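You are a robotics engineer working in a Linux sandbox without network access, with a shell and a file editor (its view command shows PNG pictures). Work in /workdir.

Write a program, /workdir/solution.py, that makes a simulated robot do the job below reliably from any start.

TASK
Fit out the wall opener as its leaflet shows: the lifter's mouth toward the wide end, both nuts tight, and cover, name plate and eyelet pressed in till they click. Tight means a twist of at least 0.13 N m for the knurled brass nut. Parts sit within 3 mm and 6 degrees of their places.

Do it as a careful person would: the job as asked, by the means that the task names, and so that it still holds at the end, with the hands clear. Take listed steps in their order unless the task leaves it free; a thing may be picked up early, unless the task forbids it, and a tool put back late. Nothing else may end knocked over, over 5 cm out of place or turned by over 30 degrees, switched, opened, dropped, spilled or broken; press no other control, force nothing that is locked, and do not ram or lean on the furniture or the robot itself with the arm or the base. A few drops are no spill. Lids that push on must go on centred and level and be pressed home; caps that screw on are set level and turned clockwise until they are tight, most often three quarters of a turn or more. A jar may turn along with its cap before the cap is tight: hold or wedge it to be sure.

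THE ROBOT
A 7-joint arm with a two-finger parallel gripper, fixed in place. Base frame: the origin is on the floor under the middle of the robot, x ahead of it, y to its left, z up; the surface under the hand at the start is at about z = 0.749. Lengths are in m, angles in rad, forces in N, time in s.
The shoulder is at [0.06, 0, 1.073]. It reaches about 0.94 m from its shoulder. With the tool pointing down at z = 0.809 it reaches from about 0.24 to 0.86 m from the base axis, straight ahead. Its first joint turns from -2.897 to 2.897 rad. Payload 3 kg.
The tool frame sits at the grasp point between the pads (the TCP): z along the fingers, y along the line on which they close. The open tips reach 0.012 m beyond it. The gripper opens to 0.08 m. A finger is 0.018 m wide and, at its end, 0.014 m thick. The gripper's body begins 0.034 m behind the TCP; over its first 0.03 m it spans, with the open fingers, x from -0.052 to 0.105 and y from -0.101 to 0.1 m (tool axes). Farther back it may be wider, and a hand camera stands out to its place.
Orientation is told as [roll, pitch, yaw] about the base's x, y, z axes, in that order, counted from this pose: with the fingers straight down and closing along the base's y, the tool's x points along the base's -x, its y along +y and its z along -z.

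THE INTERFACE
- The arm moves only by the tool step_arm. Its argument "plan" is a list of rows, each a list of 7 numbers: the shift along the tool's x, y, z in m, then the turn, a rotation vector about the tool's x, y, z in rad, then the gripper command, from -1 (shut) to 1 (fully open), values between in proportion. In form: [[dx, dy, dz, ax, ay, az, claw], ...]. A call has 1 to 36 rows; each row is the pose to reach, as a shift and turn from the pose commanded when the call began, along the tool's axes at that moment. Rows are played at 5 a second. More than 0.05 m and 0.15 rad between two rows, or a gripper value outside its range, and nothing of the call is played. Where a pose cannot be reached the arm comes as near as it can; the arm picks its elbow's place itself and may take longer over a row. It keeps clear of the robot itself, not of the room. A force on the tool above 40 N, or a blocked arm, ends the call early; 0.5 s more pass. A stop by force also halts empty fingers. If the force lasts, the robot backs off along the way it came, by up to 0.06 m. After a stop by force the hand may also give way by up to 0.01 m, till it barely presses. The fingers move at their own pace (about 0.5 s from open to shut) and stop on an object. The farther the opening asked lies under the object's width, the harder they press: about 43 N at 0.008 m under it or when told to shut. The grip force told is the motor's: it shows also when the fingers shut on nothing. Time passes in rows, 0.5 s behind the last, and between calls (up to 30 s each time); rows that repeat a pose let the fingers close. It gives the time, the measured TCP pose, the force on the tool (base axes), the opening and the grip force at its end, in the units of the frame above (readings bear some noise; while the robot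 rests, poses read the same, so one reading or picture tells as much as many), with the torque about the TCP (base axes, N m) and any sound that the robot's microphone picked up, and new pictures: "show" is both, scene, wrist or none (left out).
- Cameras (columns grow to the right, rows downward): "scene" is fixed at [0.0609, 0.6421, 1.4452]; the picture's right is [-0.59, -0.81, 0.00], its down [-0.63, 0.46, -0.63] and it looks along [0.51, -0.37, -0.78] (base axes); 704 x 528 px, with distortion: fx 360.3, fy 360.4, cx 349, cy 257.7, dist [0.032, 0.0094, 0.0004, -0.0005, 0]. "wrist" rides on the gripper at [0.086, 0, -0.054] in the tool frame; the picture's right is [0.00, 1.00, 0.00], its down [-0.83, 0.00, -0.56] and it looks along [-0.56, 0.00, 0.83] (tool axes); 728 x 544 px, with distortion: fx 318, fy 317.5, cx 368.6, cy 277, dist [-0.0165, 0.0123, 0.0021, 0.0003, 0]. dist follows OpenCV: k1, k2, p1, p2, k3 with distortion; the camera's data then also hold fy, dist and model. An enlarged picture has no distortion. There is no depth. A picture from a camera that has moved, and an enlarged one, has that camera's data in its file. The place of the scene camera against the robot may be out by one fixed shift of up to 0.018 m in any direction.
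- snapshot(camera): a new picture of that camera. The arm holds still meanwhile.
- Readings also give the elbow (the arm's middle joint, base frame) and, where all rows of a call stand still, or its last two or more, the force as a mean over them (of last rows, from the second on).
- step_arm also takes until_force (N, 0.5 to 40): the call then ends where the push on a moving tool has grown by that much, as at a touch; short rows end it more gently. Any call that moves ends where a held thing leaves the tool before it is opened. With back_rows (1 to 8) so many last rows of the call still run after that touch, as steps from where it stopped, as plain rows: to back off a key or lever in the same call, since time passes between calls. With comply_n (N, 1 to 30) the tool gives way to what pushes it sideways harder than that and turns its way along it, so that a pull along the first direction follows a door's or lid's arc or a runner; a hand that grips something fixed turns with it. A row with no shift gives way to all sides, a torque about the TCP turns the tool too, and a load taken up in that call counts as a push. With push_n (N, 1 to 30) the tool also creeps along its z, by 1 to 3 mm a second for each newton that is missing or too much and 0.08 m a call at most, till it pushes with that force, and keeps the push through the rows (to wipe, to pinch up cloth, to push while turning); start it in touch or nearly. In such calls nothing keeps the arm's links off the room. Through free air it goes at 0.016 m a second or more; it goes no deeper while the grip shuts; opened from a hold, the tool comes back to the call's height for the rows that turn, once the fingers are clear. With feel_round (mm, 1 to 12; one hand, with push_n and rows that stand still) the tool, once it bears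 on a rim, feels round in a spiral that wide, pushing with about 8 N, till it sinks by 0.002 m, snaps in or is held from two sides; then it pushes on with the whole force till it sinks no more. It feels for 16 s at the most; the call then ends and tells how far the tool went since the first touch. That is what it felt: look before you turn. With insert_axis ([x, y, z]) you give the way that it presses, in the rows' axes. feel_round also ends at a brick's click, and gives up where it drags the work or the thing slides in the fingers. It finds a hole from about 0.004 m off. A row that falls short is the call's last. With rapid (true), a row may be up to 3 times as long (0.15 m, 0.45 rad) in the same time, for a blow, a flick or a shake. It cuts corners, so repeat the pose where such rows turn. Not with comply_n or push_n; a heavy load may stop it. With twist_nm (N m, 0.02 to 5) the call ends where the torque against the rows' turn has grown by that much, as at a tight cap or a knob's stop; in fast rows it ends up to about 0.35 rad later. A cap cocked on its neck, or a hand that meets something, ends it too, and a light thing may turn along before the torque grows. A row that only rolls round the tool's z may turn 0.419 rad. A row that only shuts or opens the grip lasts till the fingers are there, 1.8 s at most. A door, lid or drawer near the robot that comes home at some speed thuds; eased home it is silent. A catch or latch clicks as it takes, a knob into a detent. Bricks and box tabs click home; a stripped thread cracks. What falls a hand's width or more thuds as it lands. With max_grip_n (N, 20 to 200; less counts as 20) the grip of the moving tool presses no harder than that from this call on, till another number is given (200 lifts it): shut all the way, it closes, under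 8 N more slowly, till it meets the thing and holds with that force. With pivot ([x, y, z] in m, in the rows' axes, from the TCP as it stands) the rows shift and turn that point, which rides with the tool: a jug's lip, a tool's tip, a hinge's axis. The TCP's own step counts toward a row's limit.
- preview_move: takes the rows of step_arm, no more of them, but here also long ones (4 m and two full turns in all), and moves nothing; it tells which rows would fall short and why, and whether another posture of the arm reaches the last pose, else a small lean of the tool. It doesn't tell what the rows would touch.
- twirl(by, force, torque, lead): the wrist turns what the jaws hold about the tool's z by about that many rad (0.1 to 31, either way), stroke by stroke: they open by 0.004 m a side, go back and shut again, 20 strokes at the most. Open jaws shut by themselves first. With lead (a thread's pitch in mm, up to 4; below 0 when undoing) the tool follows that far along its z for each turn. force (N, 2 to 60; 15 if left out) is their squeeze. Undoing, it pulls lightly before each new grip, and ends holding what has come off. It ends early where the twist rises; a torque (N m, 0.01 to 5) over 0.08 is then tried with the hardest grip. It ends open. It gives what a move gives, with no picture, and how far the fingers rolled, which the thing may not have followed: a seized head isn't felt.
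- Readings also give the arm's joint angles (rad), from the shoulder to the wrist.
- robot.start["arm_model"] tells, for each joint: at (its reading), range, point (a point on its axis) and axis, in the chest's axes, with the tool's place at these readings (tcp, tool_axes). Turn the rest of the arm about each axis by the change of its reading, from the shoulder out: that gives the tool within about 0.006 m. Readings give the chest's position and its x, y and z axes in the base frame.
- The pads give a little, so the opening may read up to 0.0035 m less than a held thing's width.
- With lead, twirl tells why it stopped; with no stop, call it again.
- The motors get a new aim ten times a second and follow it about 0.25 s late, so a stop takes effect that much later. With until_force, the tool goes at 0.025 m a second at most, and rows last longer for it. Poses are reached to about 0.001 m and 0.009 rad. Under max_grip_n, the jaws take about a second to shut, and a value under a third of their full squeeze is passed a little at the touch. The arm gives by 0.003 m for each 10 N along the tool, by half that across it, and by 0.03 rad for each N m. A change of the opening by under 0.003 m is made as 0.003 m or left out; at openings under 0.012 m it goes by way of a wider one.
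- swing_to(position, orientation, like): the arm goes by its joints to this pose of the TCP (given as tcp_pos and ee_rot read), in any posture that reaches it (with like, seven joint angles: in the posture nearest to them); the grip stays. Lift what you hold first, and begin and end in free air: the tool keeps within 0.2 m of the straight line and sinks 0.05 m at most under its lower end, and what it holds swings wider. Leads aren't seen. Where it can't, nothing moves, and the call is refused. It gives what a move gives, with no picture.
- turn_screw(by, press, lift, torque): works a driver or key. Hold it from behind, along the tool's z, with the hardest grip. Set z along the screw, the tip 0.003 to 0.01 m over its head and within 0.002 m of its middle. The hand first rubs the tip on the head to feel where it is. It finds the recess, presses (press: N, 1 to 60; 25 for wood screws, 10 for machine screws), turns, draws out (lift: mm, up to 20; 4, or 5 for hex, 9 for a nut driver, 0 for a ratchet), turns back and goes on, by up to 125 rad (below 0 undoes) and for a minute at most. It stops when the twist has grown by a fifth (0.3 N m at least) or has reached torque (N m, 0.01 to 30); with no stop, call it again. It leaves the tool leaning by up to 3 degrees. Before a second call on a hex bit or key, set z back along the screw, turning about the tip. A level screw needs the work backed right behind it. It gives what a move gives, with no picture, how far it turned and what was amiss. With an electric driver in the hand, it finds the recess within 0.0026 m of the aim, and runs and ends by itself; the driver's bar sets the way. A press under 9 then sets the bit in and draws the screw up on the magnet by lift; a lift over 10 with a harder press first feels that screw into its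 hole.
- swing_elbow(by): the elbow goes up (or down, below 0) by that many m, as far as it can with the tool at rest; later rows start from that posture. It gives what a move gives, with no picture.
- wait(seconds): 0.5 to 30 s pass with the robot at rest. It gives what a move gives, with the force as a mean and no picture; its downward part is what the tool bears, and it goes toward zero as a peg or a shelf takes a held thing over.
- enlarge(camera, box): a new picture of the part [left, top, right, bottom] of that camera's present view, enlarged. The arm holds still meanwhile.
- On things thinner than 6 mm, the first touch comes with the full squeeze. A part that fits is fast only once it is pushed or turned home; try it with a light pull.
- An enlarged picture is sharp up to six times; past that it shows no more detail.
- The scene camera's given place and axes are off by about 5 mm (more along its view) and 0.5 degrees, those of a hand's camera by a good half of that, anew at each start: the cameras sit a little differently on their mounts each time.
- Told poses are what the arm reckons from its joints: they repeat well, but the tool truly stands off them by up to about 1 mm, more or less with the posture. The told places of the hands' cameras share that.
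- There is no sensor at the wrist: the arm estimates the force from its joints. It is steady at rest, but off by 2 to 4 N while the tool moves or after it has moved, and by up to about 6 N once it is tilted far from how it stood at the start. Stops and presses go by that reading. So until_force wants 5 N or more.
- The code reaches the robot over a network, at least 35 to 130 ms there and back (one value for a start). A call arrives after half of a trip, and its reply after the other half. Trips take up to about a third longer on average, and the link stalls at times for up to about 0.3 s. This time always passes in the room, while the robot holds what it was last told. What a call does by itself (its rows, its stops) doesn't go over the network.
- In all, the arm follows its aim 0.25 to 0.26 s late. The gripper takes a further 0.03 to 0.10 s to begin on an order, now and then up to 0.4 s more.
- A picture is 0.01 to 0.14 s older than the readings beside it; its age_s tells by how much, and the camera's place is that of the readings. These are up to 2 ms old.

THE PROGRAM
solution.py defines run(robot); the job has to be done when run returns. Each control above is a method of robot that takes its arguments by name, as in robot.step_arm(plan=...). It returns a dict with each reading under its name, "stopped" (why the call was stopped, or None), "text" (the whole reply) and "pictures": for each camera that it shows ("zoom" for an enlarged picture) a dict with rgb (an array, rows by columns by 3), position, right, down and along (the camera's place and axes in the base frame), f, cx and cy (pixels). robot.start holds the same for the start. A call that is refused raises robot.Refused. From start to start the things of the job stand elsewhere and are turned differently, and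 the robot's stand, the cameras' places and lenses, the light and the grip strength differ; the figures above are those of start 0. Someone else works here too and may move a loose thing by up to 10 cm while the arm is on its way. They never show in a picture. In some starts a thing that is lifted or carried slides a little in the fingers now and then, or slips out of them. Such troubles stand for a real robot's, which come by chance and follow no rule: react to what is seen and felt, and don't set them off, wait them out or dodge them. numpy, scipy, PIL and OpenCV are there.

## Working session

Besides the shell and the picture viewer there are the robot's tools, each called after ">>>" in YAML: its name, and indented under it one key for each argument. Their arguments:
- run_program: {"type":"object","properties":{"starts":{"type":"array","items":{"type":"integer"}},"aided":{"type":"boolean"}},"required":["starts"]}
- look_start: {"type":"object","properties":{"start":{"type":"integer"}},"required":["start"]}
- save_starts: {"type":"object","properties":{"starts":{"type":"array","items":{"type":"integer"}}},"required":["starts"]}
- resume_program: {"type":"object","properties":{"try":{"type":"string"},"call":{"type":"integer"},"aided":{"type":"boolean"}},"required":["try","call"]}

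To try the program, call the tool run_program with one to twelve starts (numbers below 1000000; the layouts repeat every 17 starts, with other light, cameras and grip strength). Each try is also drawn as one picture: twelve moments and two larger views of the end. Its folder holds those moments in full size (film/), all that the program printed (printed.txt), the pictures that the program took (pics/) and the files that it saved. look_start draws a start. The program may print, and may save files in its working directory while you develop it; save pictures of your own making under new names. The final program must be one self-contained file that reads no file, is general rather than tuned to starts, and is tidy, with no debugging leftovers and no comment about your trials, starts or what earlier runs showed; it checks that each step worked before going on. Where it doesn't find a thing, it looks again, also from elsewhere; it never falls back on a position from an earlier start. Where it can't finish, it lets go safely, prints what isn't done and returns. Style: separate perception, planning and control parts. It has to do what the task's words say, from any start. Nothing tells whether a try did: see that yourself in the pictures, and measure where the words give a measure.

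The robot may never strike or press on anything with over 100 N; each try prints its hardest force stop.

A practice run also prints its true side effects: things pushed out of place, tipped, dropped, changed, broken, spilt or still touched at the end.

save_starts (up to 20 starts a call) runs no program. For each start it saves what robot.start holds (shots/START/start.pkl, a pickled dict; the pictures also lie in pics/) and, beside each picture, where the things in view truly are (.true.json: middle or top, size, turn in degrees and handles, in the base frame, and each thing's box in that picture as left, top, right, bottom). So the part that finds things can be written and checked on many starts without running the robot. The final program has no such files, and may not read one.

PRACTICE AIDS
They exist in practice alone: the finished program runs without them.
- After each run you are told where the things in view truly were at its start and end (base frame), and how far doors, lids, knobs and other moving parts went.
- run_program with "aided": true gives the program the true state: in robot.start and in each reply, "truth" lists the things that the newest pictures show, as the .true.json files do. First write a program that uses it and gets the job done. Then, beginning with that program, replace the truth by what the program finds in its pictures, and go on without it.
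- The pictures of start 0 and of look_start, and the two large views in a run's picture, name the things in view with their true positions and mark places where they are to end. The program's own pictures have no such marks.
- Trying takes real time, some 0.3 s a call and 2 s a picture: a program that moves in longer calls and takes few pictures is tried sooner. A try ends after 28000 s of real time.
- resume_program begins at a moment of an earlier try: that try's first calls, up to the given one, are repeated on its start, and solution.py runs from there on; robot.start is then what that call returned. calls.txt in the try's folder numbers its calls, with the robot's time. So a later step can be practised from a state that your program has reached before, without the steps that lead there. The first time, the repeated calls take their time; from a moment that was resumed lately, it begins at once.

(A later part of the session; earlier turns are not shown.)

```bash
cd /workdir/runs; for s in 0 2 5 12; do echo == $s; grep -v '^   #' 016_start$s/log.txt | grep -v '^seen\|^confirm' | cut -c1-200; done
```

```text
== 0
mount [0.3 3.5 3.1] 0.98
plaque [0.53   0.4601 0.7671] -90.04 0.76
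PLAN magnet True Grip(width=0.025, tips=0.0058, yaw=0.0, x=0.0, y=0.0, cost=0.0, play=0.011, leans=(-0.17453292519943295, 0.17453292519943295)) 0.0 lean 0
held firm [ 1.1  0.2  0.  -0.   0.   0. ] 0.71
held slid [ -0.1   0.1   1.   -0.  -14.1   0. ] 0.9
follow [ 0.16  0.47  1.59  0.    0.   -3.29] 0.7
depth -4.5 0
PLAN cover True Grip(width=0.039799999999999995, tips=0.0075, yaw=0.0, x=0.0, y=0.0, cost=0.0, play=0.011, leans=(-0.2792526803190927, 0.7853981633974483)) 0.0 lean 0
held firm [-4.8 -1.2 -0.1  0.   0.   0. ] 0.43
held slid [  -9.4   -0.9   -1.4    0.  -163.6   -0. ] 0.55
follow [-0.3   0.36  0.48  0.    0.    5.56] 0.94
held firm [ 0.2  0.6  0.   0.   0.  -0. ] 0.29
held slid [  9.9   0.9  -5.3  -0.  184.3  -0. ] 0.95
follow [ 0.44  0.14 -0.18  0.    0.    0.07] 0.87
held firm [ 0. -0. -0.  0.  0.  0.] 0.98
held slid [-0.1 -0.   0.2 -0.   7.9  0. ] 1.0
follow [-0.19 -0.13  0.01  0.    0.   -1.81] 0.91
depth -5.6 1
PLAN name plate True Grip(width=0.026000000000000002, tips=0.0075, yaw=-1.5707963267948966, x=0.0, y=-0.016, cost=4.660493827160494, play=0.005, leans=(-0.2792526803190927, 0.7853981633974483)) 5.8 le
held firm [-0.1  0.   0.1 -0.   0.  -6.8] 0.64
held slid [-0.2  0.1  0.2  0.   5.7 -4.8] 0.66
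follow [ 0.07 -0.    0.17  0.    0.    4.56] 0.74
depth -1.5 0
depth -5.0 1
PLAN eyelet True Grip(width=0.024, tips=0.0095, yaw=0.0, x=0.0, y=0.0, cost=0.0, play=0.011, leans=(-0.2792526803190927, 0.7853981633974483)) 0.0 lean 0
held firm [ 0.3 -0.1  0.   0.  -0.   0. ] 0.94
held slid [ 0.2 -0.1  0.1  0.   0.1  0. ] 0.94
follow [-0.41 -0.1  -0.15  0.    0.   -1.93] 0.71
depth -0.0 0
depth -2.1 1
PLAN lifter True Grip(width=0.04, tips=0.0075, yaw=3.141592653589793, x=0.002, y=0.0, cost=0.0, play=0.011, leans=(-0.2792526803190927, 0.7853981633974483)) 1.3 lean 0
held firm [-0.   0.5  0.1 -0.  -0.  -1.7] 0.47
held slid [  2.5   0.2  -5.9   0.  183.5  -0.4] 0.61
follow [-0.49  0.04 -0.16  0.    0.   -0.87] 0.77
held firm [-0.   0.  -0.   0.   0.  -8.3] 0.67
held slid [-0.   0.  -0.   0.  -0.5 -8.4] 0.67
follow [-0.56 -0.09 -0.04  0.    0.   -0.28] 0.81
depth 5.8 0
PRINT lifter the lifter did not go into its seat
cpu 31.576228393000005
== 2
mount [-0.6 -2.3 -4. ] 0.97
plaque [0.5304 0.4595 0.7685] -90.05 0.77
PLAN magnet True Grip(width=0.025, tips=0.0058, yaw=0.0, x=0.0, y=0.0, cost=0.0, play=0.011, leans=(-0.17453292519943295, 0.17453292519943295)) 0.0 lean 0
held firm [ 0.1  0.1  0.  -0.   0.  -0. ] 0.94
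held slid [  0.8   0.   -0.7  -0.  -16.6   0. ] 0.96
follow [-0.47 -0.27  0.29  0.    0.   -7.04] 0.7
depth -6.1 0
PLAN cover True Grip(width=0.039799999999999995, tips=0.0075, yaw=0.0, x=0.0, y=0.0, cost=0.0, play=0.011, leans=(-0.2792526803190927, 0.7853981633974483)) 0.0 lean 0
held firm [-1.2  0.1 -0.1  0.  -0.   0. ] 0.59
held slid [ 0.7  0.  -0.9  0.  12.4  0. ] 0.97
follow [ 0.09  0.22 -0.29  0.    0.    5.54] 0.74
depth -5.4 1
PLAN name plate True Grip(width=0.026000000000000002, tips=0.0075, yaw=-1.5707963267948966, x=0.0, y=0.0, cost=0.0, play=0.011, leans=(-0.2792526803190927, 0.7853981633974483)) 1.5 lean 0
PRINT name plate the name plate is no longer where it was
PLAN name plate True Grip(width=0.026000000000000002, tips=0.0075, yaw=-1.5707963267948966, x=0.0, y=0.0, cost=0.0, play=0.011, leans=(-0.2792526803190927, 0.7853981633974483)) 1.5 lean 0
held firm [-1.7  0.5 -0.1 -0.   0.  15.9] 0.48
held slid [-0.9  0.1 -1.3 -0.  -4.3 -3.6] 0.65
follow [0.43 0.25 0.21 0.   0.   1.29] 0.66
depth -3.8 0
depth -5.0 1
PLAN eyelet True Grip(width=0.024, tips=0.0095, yaw=0.0, x=0.0, y=0.0, cost=0.0, play=0.011, leans=(-0.2792526803190927, 0.7853981633974483)) 0.0 lean 0
held firm [-0.7 -0.1 -0.  -0.  -0.   0. ] 0.9
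held slid [-0.8 -0.1  0.1 -0.   2.7  0. ] 0.92
follow [-0.64 -1.05 -0.41  0.    0.    1.25] 0.68
depth -6.0 0
depth -7.3 1
PLAN lifter True Grip(width=0.04, tips=0.0075, yaw=3.141592653589793, x=0.002, y=0.0, cost=0.0, play=0.011, leans=(-0.2792526803190927, 0.7853981633974483)) 1.2 lean -8
held firm [-0.7  0.   0.1 -0.   0.  -7.2] 0.59
held slid [-1.3  0.2  1.4  0.  -0.5 -2.7] 0.79
follow [-1.59  0.53 -0.21  0.    0.   -3.58] 0.92
depth 13.4 0
PRINT lifter the lifter did not go into its seat
cpu 31.234101433000003
== 5
mount [ 4.5 -1.  -3.2] 0.74
mount [ 4.5 -1.  -3.2] 0.74
mount [ 4.5 -1.  -3.2] 0.74
plaque [0.5297 0.5091 0.7687] -90.45 0.5
PLAN magnet True Grip(width=0.025, tips=0.0058, yaw=0.0, x=0.0, y=0.0, cost=0.0, play=0.011, leans=(-0.17453292519943295, 0.17453292519943295)) 0.0 lean 0
PRINT magnet the magnet slipped out of the fingers
PLAN magnet True Grip(width=0.025, tips=0.0058, yaw=0.0, x=0.0, y=0.0, cost=0.0, play=0.011, leans=(-0.17453292519943295, 0.17453292519943295)) 0.0 lean 0
held firm [0.1 0.2 0.1 0.  0.  0. ] 0.94
held slid [  0.2   0.2  -0.    0.  -10.9  -0. ] 0.94
follow [-1.13  0.28  0.28  0.    0.   -0.67] 0.73
depth -5.6 0
PLAN cover True Grip(width=0.039799999999999995, tips=0.0075, yaw=0.0, x=0.0, y=0.0, cost=0.0, play=0.011, leans=(-0.2792526803190927, 0.7853981633974483)) 0.0 lean 0
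held firm [-0.1  0.2  0.   0.   0.   0. ] 0.59
held slid [ 0.7  0.2 -0.8 -0.  18.5  0. ] 0.98
follow [ 0.61  0.03  0.41  0.    0.   -0.52] 0.7
depth -2.8 0
depth -4.0 0
depth -8.4 1
PLAN name plate True Grip(width=0.06, tips=0.0075, yaw=3.141592653589793, x=0.003, y=0.0, cost=0.8, play=0.011, leans=(-0.2792526803190927, 0.7853981633974483)) 0.8 lean 0
held firm [ 0.2  0.1 -0.2 -0.  -0.   1.3] 0.79
held slid [ 0.4 -0.  -0.3  0.  -1.8  1.2] 0.79
follow [-0.96  0.66  0.1   0.    0.    2.34] 0.92
depth -3.9 0
depth -5.5 1
PLAN eyelet True Grip(width=0.024, tips=0.0095, yaw=0.0, x=0.0, y=0.0, cost=0.0, play=0.011, leans=(-0.2792526803190927, 0.7853981633974483)) 0.7 lean -8
held firm [-0.6  0.2  0.   0.  -0.   0. ] 1.0
held slid [-0.6  0.2 -0.  -0.  -3.7  0. ] 1.0
follow [-0.09 -1.21 -0.69  0.    0.    0.07] 0.73
depth 0.7 0
depth -0.3 0
depth -0.9 0
PRINT eyelet the eyelet did not go into its seat
cpu 31.551317243999996
== 12
mount [-2.2 -1.9  0.4] 1.0
plaque [0.4403 0.63   0.7694] 0.15 0.69
PLAN magnet True Grip(width=0.025, tips=0.0058, yaw=0.0, x=0.0, y=0.0, cost=0.0, play=0.011, leans=(-0.17453292519943295, 0.17453292519943295)) 0.0 lean 0
held firm [-0.2 -0.1 -0.1  0.   0.  -0. ] 0.91
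held slid [ 0.8 -0.1 -0.9 -0.  -8.7 -0. ] 0.91
follow [-0.36 -0.1  -0.25  0.    0.   -0.34] 0.83
depth -6.0 0
PLAN cover True Grip(width=0.039799999999999995, tips=0.0075, yaw=0.0, x=0.0, y=0.0, cost=0.0, play=0.011, leans=(-0.2792526803190927, 0.7853981633974483)) 0.0 lean 0
held firm [-1.6 -0.3 -0.1  0.   0.   0. ] 0.51
held slid [ 0.7 -0.1 -1.1 -0.  16.8  0. ] 0.98
follow [ 0.72  0.47 -0.06  0.    0.    0.77] 0.89
depth -5.9 1
PLAN name plate True Grip(width=0.026000000000000002, tips=0.0075, yaw=1.5707963267948966, x=0.0, y=0.0, cost=0.0, play=0.011, leans=(-0.2792526803190927, 0.7853981633974483)) 2.4 lean -15
held firm [ 1.1 -0.1 -0.   0.  -0.  -3.9] 0.62
held slid [ 1.2 -0.  -0.1  0.   5.6 -3.4] 0.7
follow [ 0.35 -0.39  0.23  0.    0.   -0.62] 0.87
depth -3.5 0
depth -3.8 0
depth -5.3 1
PLAN eyelet True Grip(width=0.024, tips=0.0095, yaw=0.0, x=0.0, y=0.0, cost=0.0, play=0.011, leans=(-0.2792526803190927, 0.7853981633974483)) 0.0 lean 0
held firm [-0.1 -0.2  0.  -0.  -0.  -0. ] 0.97
held slid [-0.3 -0.1  0.2 -0.  -0.4  0. ] 0.97
follow [-0.08  0.01 -0.39  0.    0.   -1.09] 0.69
depth -0.6 0
depth -6.5 0
depth -7.7 1
PLAN lifter True Grip(width=0.04, tips=0.0075, yaw=0, x=0.002, y=0.0, cost=0.0, play=0.011, leans=(-0.2792526803190927, 0.7853981633974483)) 0.3 lean 0
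PRINT lifter the lifter slipped out of the fingers
PLAN lifter True Grip(width=0.04, tips=0.0075, yaw=0, x=0.002, y=0.0, cost=0.0, play=0.011, leans=(-0.2792526803190927, 0.7853981633974483)) 0.3 lean 0
held firm [-0.6 -0.1  0.4 -0.  -0.  -1.5] 0.88
held slid [-0.7 -0.1  0.4  0.  -6.5 -1.3] 0.93
follow [ 0.45  0.15 -0.02  0.    0.   -1.52] 0.93
depth 0.7 0
PLAN first nut True Grip(width=0.0206, tips=0.0075, yaw=0.0, x=0.0, y=0.0, cost=0.0, play=0.011, leans=(-0.2792526803190927, 0.7853981633974483)) 0.3 lean 0
held firm [ 0.6 -0.1  0.1 -0.  -0.  -0. ] 0.79
held slid [-0.1 -0.1  0.7  0.  -0.9 -0. ] 0.91
follow [-0.57  0.04 -0.07  0.    0.   -1.46] 0.84
nut contact 12.7
turned 9.13 [ 0.06  0.03  0.11 -0.18 -0.02 -0.15 -0.01 -0.14  0.   -0.05 -0.03 -0.01
  0.08 -0.03 -0.14 -0.01  0.03 -0.08 -0.03 -0.12 -0.12 -0.02 -0.08  0.2
 -0.09 -0.08 -0.03 -0.06 -0.02 -0.11 -0.03 -0.17 -0.08 -0.09 -0.06  0.25
  0.25  0.08  0.06 -0.06  0.01  0.13  0.19 -0.01  0.05 -0.02 -0.02 -0.15
 -0.25 -0.29 -0.15  0.04 -0.11]
PLAN second nut True Grip(width=0.0206, tips=0.0075, yaw=0.0, x=0.0, y=0.0, cost=0.0, play=0.011, leans=(-0.2792526803190927, 0.7853981633974483)) 0.3 lean 0
held firm [-0.  -0.1  0.   0.  -0.   0. ] 0.77
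held slid [-0.7 -0.   0.8  0.  12.7 -0. ] 1.0
follow [-0.61  0.69 -0.26  0.    0.    1.11] 0.78
nut contact 13.2
PRINT second nut the nut did not sit on its stud
cpu 39.159009374
```

```bash
cd /workdir/runs; awk '/PLAN eyelet/,0' 016_start0/log.txt | grep -v '^seen' | cut -c1-190 | sed 's/stopped in row/STOP/; s/: the force on the tool.*//' 
```

```text
PLAN eyelet True Grip(width=0.024, tips=0.0095, yaw=0.0, x=0.0, y=0.0, cost=0.0, play=0.011, leans=(-0.2792526803190927, 0.7853981633974483)) 0.0 lean 0
   #91 swing 0  136.7 [0.3547, 0.5057, 0.9403] [ 0.000e+00 -1.000e-01  1.198e+02] F [1.4 1.2 0.3] Tz -0.07 0.08 0.2 [ 1.   0.3  0.   2.1  0.   0.8 -1.1]  
   #92 step_ 5  138.3 [0.3552, 0.5049, 0.8024] [ 0.000e+00 -1.000e-01  1.199e+02] F [-0.3  1.3 -0.4] Tz -0.14 0.08 0.1   
   #93 step_ 2  139.6 [0.3552, 0.5049, 0.8025] [ 0.000e+00 -1.000e-01  1.204e+02] F [-0.4  0.6 -0.8] Tz -0.1 0.0348 0.0   
   #94 enlarge wrist [274, 232, 475, 382] pic 29
confirm [('eyelet', [0.3554, 0.5052, 0.7404], np.float64(-0.0), 0.95), ('nut', [0.3528, 0.5057, 0.7404], np.float64(-0.0), 0.31)]
   #95 step_ 4  141.2 [0.3562, 0.5048, 0.7807] [ -0.2   0.3 119.9] F [0.8 0.6 0.3] Tz 0.1 0.0348 0.2   
   #96 step_ 11 {'until_force': 9} 143.9 [0.3562, 0.5053, 0.7619] [ -0.2   0.3 119.9] F [0.7 0.7 0.8] Tz 0.12 0.0348 0.1 [ 1.   0.6  0.   2.  -0.   0.5 -1. ]  
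   #97 step_ 2 {'max_grip_n': 200} 145.1 [0.3562, 0.5053, 0.7619] [ -0.2   0.3 119.9] F [0.7 0.7 0.8] Tz 0.13 0.0223 43.0   
   #98 step_ 15  149.3 [0.5312, 0.5757, 0.8025] [0.000e+00 1.000e-01 1.079e+02] F [0.1 1.4 0.3] Tz -0.07 0.0223 42.7 [ 0.9  1.   0.   1.3 -0.   0.9 -1. ]  
   #99 enlarge wrist [170, 200, 582, 508] pic 30
held firm [ 0.3 -0.1  0.   0.  -0.   0. ] 0.94
held slid [ 0.2 -0.1  0.1  0.   0.1  0. ] 0.94
follow [-0.41 -0.1  -0.15  0.    0.   -1.93] 0.71
   #100 step_ 3  150.7 [0.531, 0.5774, 0.7921] [0.000e+00 1.000e-01 1.079e+02] F [-0.1  0.4  0.1] Tz -0.04 0.0223 42.8   
   #101 step_ 2  151.6 [0.5296, 0.5774, 0.7934] [0.000e+00 1.000e-01 1.079e+02] F [0.1 0.6 0.7] Tz -0.11 0.0223 43.3   
   #102 step_ 2  152.6 [0.5311, 0.5774, 0.7918] [0.000e+00 1.000e-01 1.079e+02] F [0.  0.6 0.5] Tz -0.11 0.0223 43.4   
   #103 step_ 2  153.6 [0.5305, 0.5764, 0.7931] [0.000e+00 1.000e-01 1.079e+02] F [-0.2  1.1 -1.2] Tz -0.17 0.0223 43.1   
   #104 step_ 2  154.5 [0.5309, 0.5776, 0.7928] [-1.000e-01 -4.000e-01  1.079e+02] F [-0.6  0.4 -0.3] Tz -0.12 0.0223 43.1   
   #105 step_ 9 {'until_force': 7} 156.1 [0.5309, 0.5775, 0.7905] [-1.000e-01 -3.000e-01  1.079e+02] F [-0.4  0.5  0.1] Tz -0.05 0.0223 42.8 [ 0.9  1.  -0.   1.3  0.   0.9 -1. ] stopped in r
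depth -0.0 0
   #106 step_ 12 {'until_force': 18} 157.9 [0.5307, 0.577, 0.7884] [-1.000e-01 -3.000e-01  1.077e+02] F [-0.3 -2.9 -2.2] Tz -0.08 0.0223 43.5 [ 0.9  1.  -0.   1.3  0.   0.9 -1. ] stopped in 
depth -2.1 1
   #107 step_ 2  159.1 [0.53, 0.5776, 0.7894] [-1.000e-01 -3.000e-01  1.077e+02] F [ 1.  -0.6 -0.6] Tz 0.0 0.0354 0.0   
   #108 step_ 4  160.5 [0.53, 0.5775, 0.8294] [-1.000e-01 -3.000e-01  1.077e+02] F [ 1.1 -0.2 -0.4] Tz -0.01 0.0354 0.0   
   #109 enlarge wrist [262, 213, 486, 380] pic 31
   #110 step_ 4  162.0 [0.5307, 0.5774, 0.9405] [ -0.2  -0.3 107.7] F [ 0.1  1.8 -1. ] Tz 0.11 0.0354 0.0   
   #111 swing 0  165.6 [0.3275, 0.6346, 1.0301] [   0.    34.1 -112.4] F [-1.8  2.4  0.7] Tz 0.06 0.0354 0.1 [ 1.1  0.3  0.1  2.1 -0.1  0.2 -3.1]  
   #112 step_ 2  166.9 [0.3278, 0.6344, 1.03] [-1.000e-01  3.410e+01 -1.125e+02] F [-2.   2.   0.5] Tz 0.07 0.08 0.1   
   #113 snapshot wrist  pic 32
   #114 enlarge wrist [299, 225, 440, 330] pic 33
confirm [('lifter', [0.3415, 0.6743, 0.7402], np.float64(-149.2), 0.85)]
PLAN lifter True Grip(width=0.04, tips=0.0075, yaw=3.141592653589793, x=0.002, y=0.0, cost=0.0, play=0.011, leans=(-0.2792526803190927, 0.7853981633974483)) 1.3 lean 0
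   #115 swing 0  174.3 [0.34, 0.6734, 0.9408] [ 0.  -0.1 30.6] F [0.4 0.3 0.9] Tz 0.05 0.08 0.0 [ 1.2  0.7 -0.   1.4  0.   1.1  0.6]  
   #116 step_ 5  175.9 [0.3395, 0.6728, 0.7983] [-0.1  0.1 31.2] F [ 0.6  0.1 -0.1] Tz 0.12 0.08 0.1   
   #117 step_ 2  177.0 [0.3396, 0.6728, 0.7998] [-0.1  0.  31.2] F [ 0.1  0.1 -0. ] Tz 0.03 0.051 0.1   
   #118 enlarge wrist [157, 157, 595, 485] pic 34
confirm [('lifter', [0.3427, 0.6743, 0.7402], np.float64(-149.5), 0.78)]
   #119 step_ 3  178.7 [0.3405, 0.6734, 0.7857] [-0.1  0.1 30.2] F [-0.3  0.5  0.9] Tz 0.05 0.051 0.2   
   #120 step_ 14 {'until_force': 9} 182.0 [0.3407, 0.6737, 0.7602] [-0.1  0.1 30.2] F [0.  0.2 1.4] Tz 0.02 0.051 0.0 [ 1.2  1.  -0.   1.3  0.   0.8  0.6]  
   #121 step_ 2 {'max_grip_n': 200} 183.2 [0.3407, 0.6737, 0.7602] [-0.1  0.1 30.2] F [-0.   0.2  1.4] Tz 0.0 0.0397 43.1   
   #122 step_ 19  188.2 [0.5298, 0.4939, 0.8139] [ 0.2 -0.1 89.7] F [-0.   0.2 -1. ] Tz 0.06 0.0394 42.9 [ 0.7  0.8  0.2  1.7 -0.2  0.7 -0.7]  
   #123 enlarge wrist [140, 185, 613, 538] pic 35
held firm [-0.   0.5  0.1 -0.  -0.  -1.7] 0.47
held slid [  2.5   0.2  -5.9   0.  183.5  -0.4] 0.61
follow [-0.49  0.04 -0.16  0.    0.   -0.87] 0.77
   #124 step_ 3  189.6 [0.531, 0.4915, 0.8208] [  0.  -10.4  90.2] F [ 0.4  1.1 -0.5] Tz -0.03 0.0394 43.0   
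   #125 enlarge wrist [147, 173, 605, 516] pic 36
held firm [-0.   0.  -0.   0.   0.  -8.3] 0.67
held slid [-0.   0.  -0.   0.  -0.5 -8.4] 0.67
follow [-0.56 -0.09 -0.04  0.    0.   -0.28] 0.81
   #126 step_ 3  191.0 [0.5311, 0.4917, 0.8099] [  0.  -10.3  90.7] F [-1.1 -0.1 -0.2] Tz 0.03 0.0394 43.0   
   #127 step_ 2  191.9 [0.5309, 0.4914, 0.8105] [ -0.3 -10.7  90.8] F [-1.   0.5 -0.3] Tz 0.04 0.0394 43.1   
   #128 step_ 2  192.9 [0.531, 0.492, 0.8097] [  0.4 -10.6  90.6] F [-1.   1.   0.3] Tz 0.04 0.0394 42.5   
   #129 step_ 2  193.9 [0.5307, 0.4921, 0.8105] [  0.  -10.3  90.7] F [-0.9  0.  -1.1] Tz 0.04 0.0394 43.0   
   #130 step_ 12 {'until_force': 7} 196.1 [0.5309, 0.4925, 0.8] [ -0.2 -10.   90.6] F [-0.5 -0.3  1.6] Tz -0.05 0.0394 43.0 [ 0.6  0.8  0.2  1.8 -0.1  0.5 -0.8] STOP 8: the force o
depth 5.8 0
PRINT lifter the lifter did not go into its seat
cpu 31.576228393000005
```

```bash
cd /workdir && ls -la . src tmp runs | head -120 && wc -l src/*.py && cat build.sh
```

```text
.:
total 116
drwxr-xr-x  9 agent agent  4096 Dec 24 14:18 .
drwxr-xr-x 22 root  root   4096 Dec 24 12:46 ..
drwxr-xr-x  2 agent agent  4096 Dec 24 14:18 __pycache__
-rwxr-xr-x  1 agent agent   154 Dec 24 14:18 build.sh
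drwxr-xr-x  2 agent agent  4096 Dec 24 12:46 pics
drwxr-xr-x 27 agent agent  4096 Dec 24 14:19 runs
drwxr-xr-x 19 agent agent  4096 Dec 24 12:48 shots
-rw-r--r--  1 agent agent 77478 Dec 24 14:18 solution.py
drwxr-xr-x  2 agent agent  4096 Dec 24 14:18 src
drwxr-xr-x  3 agent agent  4096 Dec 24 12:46 start0
drwxr-xr-x  2 agent agent  4096 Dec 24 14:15 tmp

runs:
total 108
drwxr-xr-x 27 agent agent 4096 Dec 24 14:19 .
drwxr-xr-x  9 agent agent 4096 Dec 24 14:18 ..
drwxr-xr-x  3 agent agent 4096 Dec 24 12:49 002_start1
drwxr-xr-x  4 agent agent 4096 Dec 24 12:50 003_start0
drwxr-xr-x  4 agent agent 4096 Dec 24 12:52 004_start0
drwxr-xr-x  4 agent agent 4096 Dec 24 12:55 005_start1
drwxr-xr-x  4 agent agent 4096 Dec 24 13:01 006_start1
drwxr-xr-x  4 agent agent 4096 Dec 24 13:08 007_start0
drwxr-xr-x  4 agent agent 4096 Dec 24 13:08 007_start8
drwxr-xr-x  4 agent agent 4096 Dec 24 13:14 008_start0
drwxr-xr-x  4 agent agent 4096 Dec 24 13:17 009_start0
drwxr-xr-x  4 agent agent 4096 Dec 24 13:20 010_start0
drwxr-xr-x  4 agent agent 4096 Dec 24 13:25 011_start0
drwxr-xr-x  4 agent agent 4096 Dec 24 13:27 012_start0
drwxr-xr-x  4 agent agent 4096 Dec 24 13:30 013_start0
drwxr-xr-x  4 agent agent 4096 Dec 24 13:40 014_start17
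drwxr-xr-x  4 agent agent 4096 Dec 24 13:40 014_start18
drwxr-xr-x  4 agent agent 4096 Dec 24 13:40 014_start20
drwxr-xr-x  4 agent agent 4096 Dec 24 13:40 014_start21
drwxr-xr-x  4 agent agent 4096 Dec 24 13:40 014_start25
drwxr-xr-x  4 agent agent 4096 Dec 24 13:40 014_start29
drwxr-xr-x  4 agent agent 4096 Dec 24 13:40 014_start32
drwxr-xr-x  4 agent agent 4096 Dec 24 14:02 015_start0
drwxr-xr-x  4 agent agent 4096 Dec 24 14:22 016_start0
drwxr-xr-x  4 agent agent 4096 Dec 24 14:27 016_start12
drwxr-xr-x  4 agent agent 4096 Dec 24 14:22 016_start2
drwxr-xr-x  4 agent agent 4096 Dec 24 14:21 016_start5

src:
total 112
drwxr-xr-x 2 agent agent  4096 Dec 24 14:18 .
drwxr-xr-x 9 agent agent  4096 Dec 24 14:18 ..
-rw-r--r-- 1 agent agent  5799 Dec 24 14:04 a_geometry.py
-rw-r--r-- 1 agent agent  6051 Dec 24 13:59 b_models.py
-rw-r--r-- 1 agent agent  8947 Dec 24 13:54 c_view.py
-rw-r--r-- 1 agent agent  1428 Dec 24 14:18 d_scan.py
-rw-r--r-- 1 agent agent  2358 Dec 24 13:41 e_stereo.py
-rw-r--r-- 1 agent agent  6313 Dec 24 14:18 f_parts.py
-rw-r--r-- 1 agent agent  2268 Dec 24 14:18 g_eyes.py
-rw-r--r-- 1 agent agent  4641 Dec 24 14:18 h_bench.py
-rw-r--r-- 1 agent agent  5575 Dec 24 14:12 m_kinematics.py
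-rw-r--r-- 1 agent agent  3961 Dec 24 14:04 n_terrain.py
-rw-r--r-- 1 agent agent 10987 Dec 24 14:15 o_planner.py
-rw-r--r-- 1 agent agent  4113 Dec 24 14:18 p_arm.py
-rw-r--r-- 1 agent agent 12968 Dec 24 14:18 q_job.py

tmp:
total 13364
drwxr-xr-x 2 agent agent    4096 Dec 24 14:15 .
drwxr-xr-x 9 agent agent    4096 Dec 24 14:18 ..
-rw-r--r-- 1 agent agent 3586833 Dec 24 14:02 a.png
-rw-r--r-- 1 agent agent  610579 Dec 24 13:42 b.png
-rw-r--r-- 1 agent agent    5228 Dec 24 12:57 ba.py
-rw-r--r-- 1 agent agent     764 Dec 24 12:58 ba1.pkl
-rw-r--r-- 1 agent agent    2154 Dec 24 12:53 base.py
-rw-r--r-- 1 agent agent    3029 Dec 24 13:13 dev.py
-rw-r--r-- 1 agent agent    2060 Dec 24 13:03 dims.py
-rw-r--r-- 1 agent agent    3132 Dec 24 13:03 dims2.py
-rw-r--r-- 1 agent agent    2074 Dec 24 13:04 dims3.py
-rw-r--r-- 1 agent agent    1308 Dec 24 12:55 geo.py
-rw-r--r-- 1 agent agent     725 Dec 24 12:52 grid.py
-rw-r--r-- 1 agent agent    1552 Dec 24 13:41 lib.py
-rw-r--r-- 1 agent agent 3324708 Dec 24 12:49 m0.png
-rw-r--r-- 1 agent agent 3203849 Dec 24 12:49 m1.png
-rw-r--r-- 1 agent agent 2798161 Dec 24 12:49 m2.png
-rw-r--r-- 1 agent agent    1182 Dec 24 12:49 mont.py
-rw-r--r-- 1 agent agent     466 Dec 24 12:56 outl.py
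-rw-r--r-- 1 agent agent     922 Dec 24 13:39 run1.py
-rw-r--r-- 1 agent agent     792 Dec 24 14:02 run2.py
-rw-r--r-- 1 agent agent    1028 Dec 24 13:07 run_survey.py
-rw-r--r-- 1 agent agent    2069 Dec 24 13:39 spy.py
-rw-r--r-- 1 agent agent    2326 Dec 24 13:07 survey.py
-rw-r--r-- 1 agent agent     363 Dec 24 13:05 t1.py
-rw-r--r-- 1 agent agent    1038 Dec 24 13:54 t10.py
-rw-r--r-- 1 agent agent     347 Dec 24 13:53 t11.py
-rw-r--r-- 1 agent agent    2466 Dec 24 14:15 t12.py
-rw-r--r-- 1 agent agent     380 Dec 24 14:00 t13.py
-rw-r--r-- 1 agent agent     901 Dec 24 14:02 t14.py
-rw-r--r-- 1 agent agent    1038 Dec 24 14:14 t15.py
-rw-r--r-- 1 agent agent    1611 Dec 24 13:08 t2.py
-rw-r--r-- 1 agent agent    1257 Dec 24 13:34 t3.py
-rw-r--r-- 1 agent agent    1541 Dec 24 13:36 t4.py
-rw-r--r-- 1 agent agent    1572 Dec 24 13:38 t5.py
-rw-r--r-- 1 agent agent     540 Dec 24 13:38 t6.py
-rw-r--r-- 1 agent agent     810 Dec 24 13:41 t7.py
-rw-r--r-- 1 agent agent    1616 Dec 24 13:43 t8.py
-rw-r--r-- 1 agent agent     581 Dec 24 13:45 t9.py
-rw-r--r-- 1 agent agent     277 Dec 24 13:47 v.py
  174 src/a_geometry.py
  126 src/b_models.py
  180 src/c_view.py
   24 src/d_scan.py
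   39 src/e_stereo.py
  133 src/f_parts.py
   45 src/g_eyes.py
   83 src/h_bench.py
  111 src/m_kinematics.py
   71 src/n_terrain.py
  221 src/o_planner.py
   97 src/p_arm.py
  268 src/q_job.py
 1572 total
#!/bin/bash
cd /workdir
cat src/[a-y]_*.py tmp/spy.py > solution.py
python -m py_compile solution.py && python -m pyflakes solution.py 2>/dev/null | head
```

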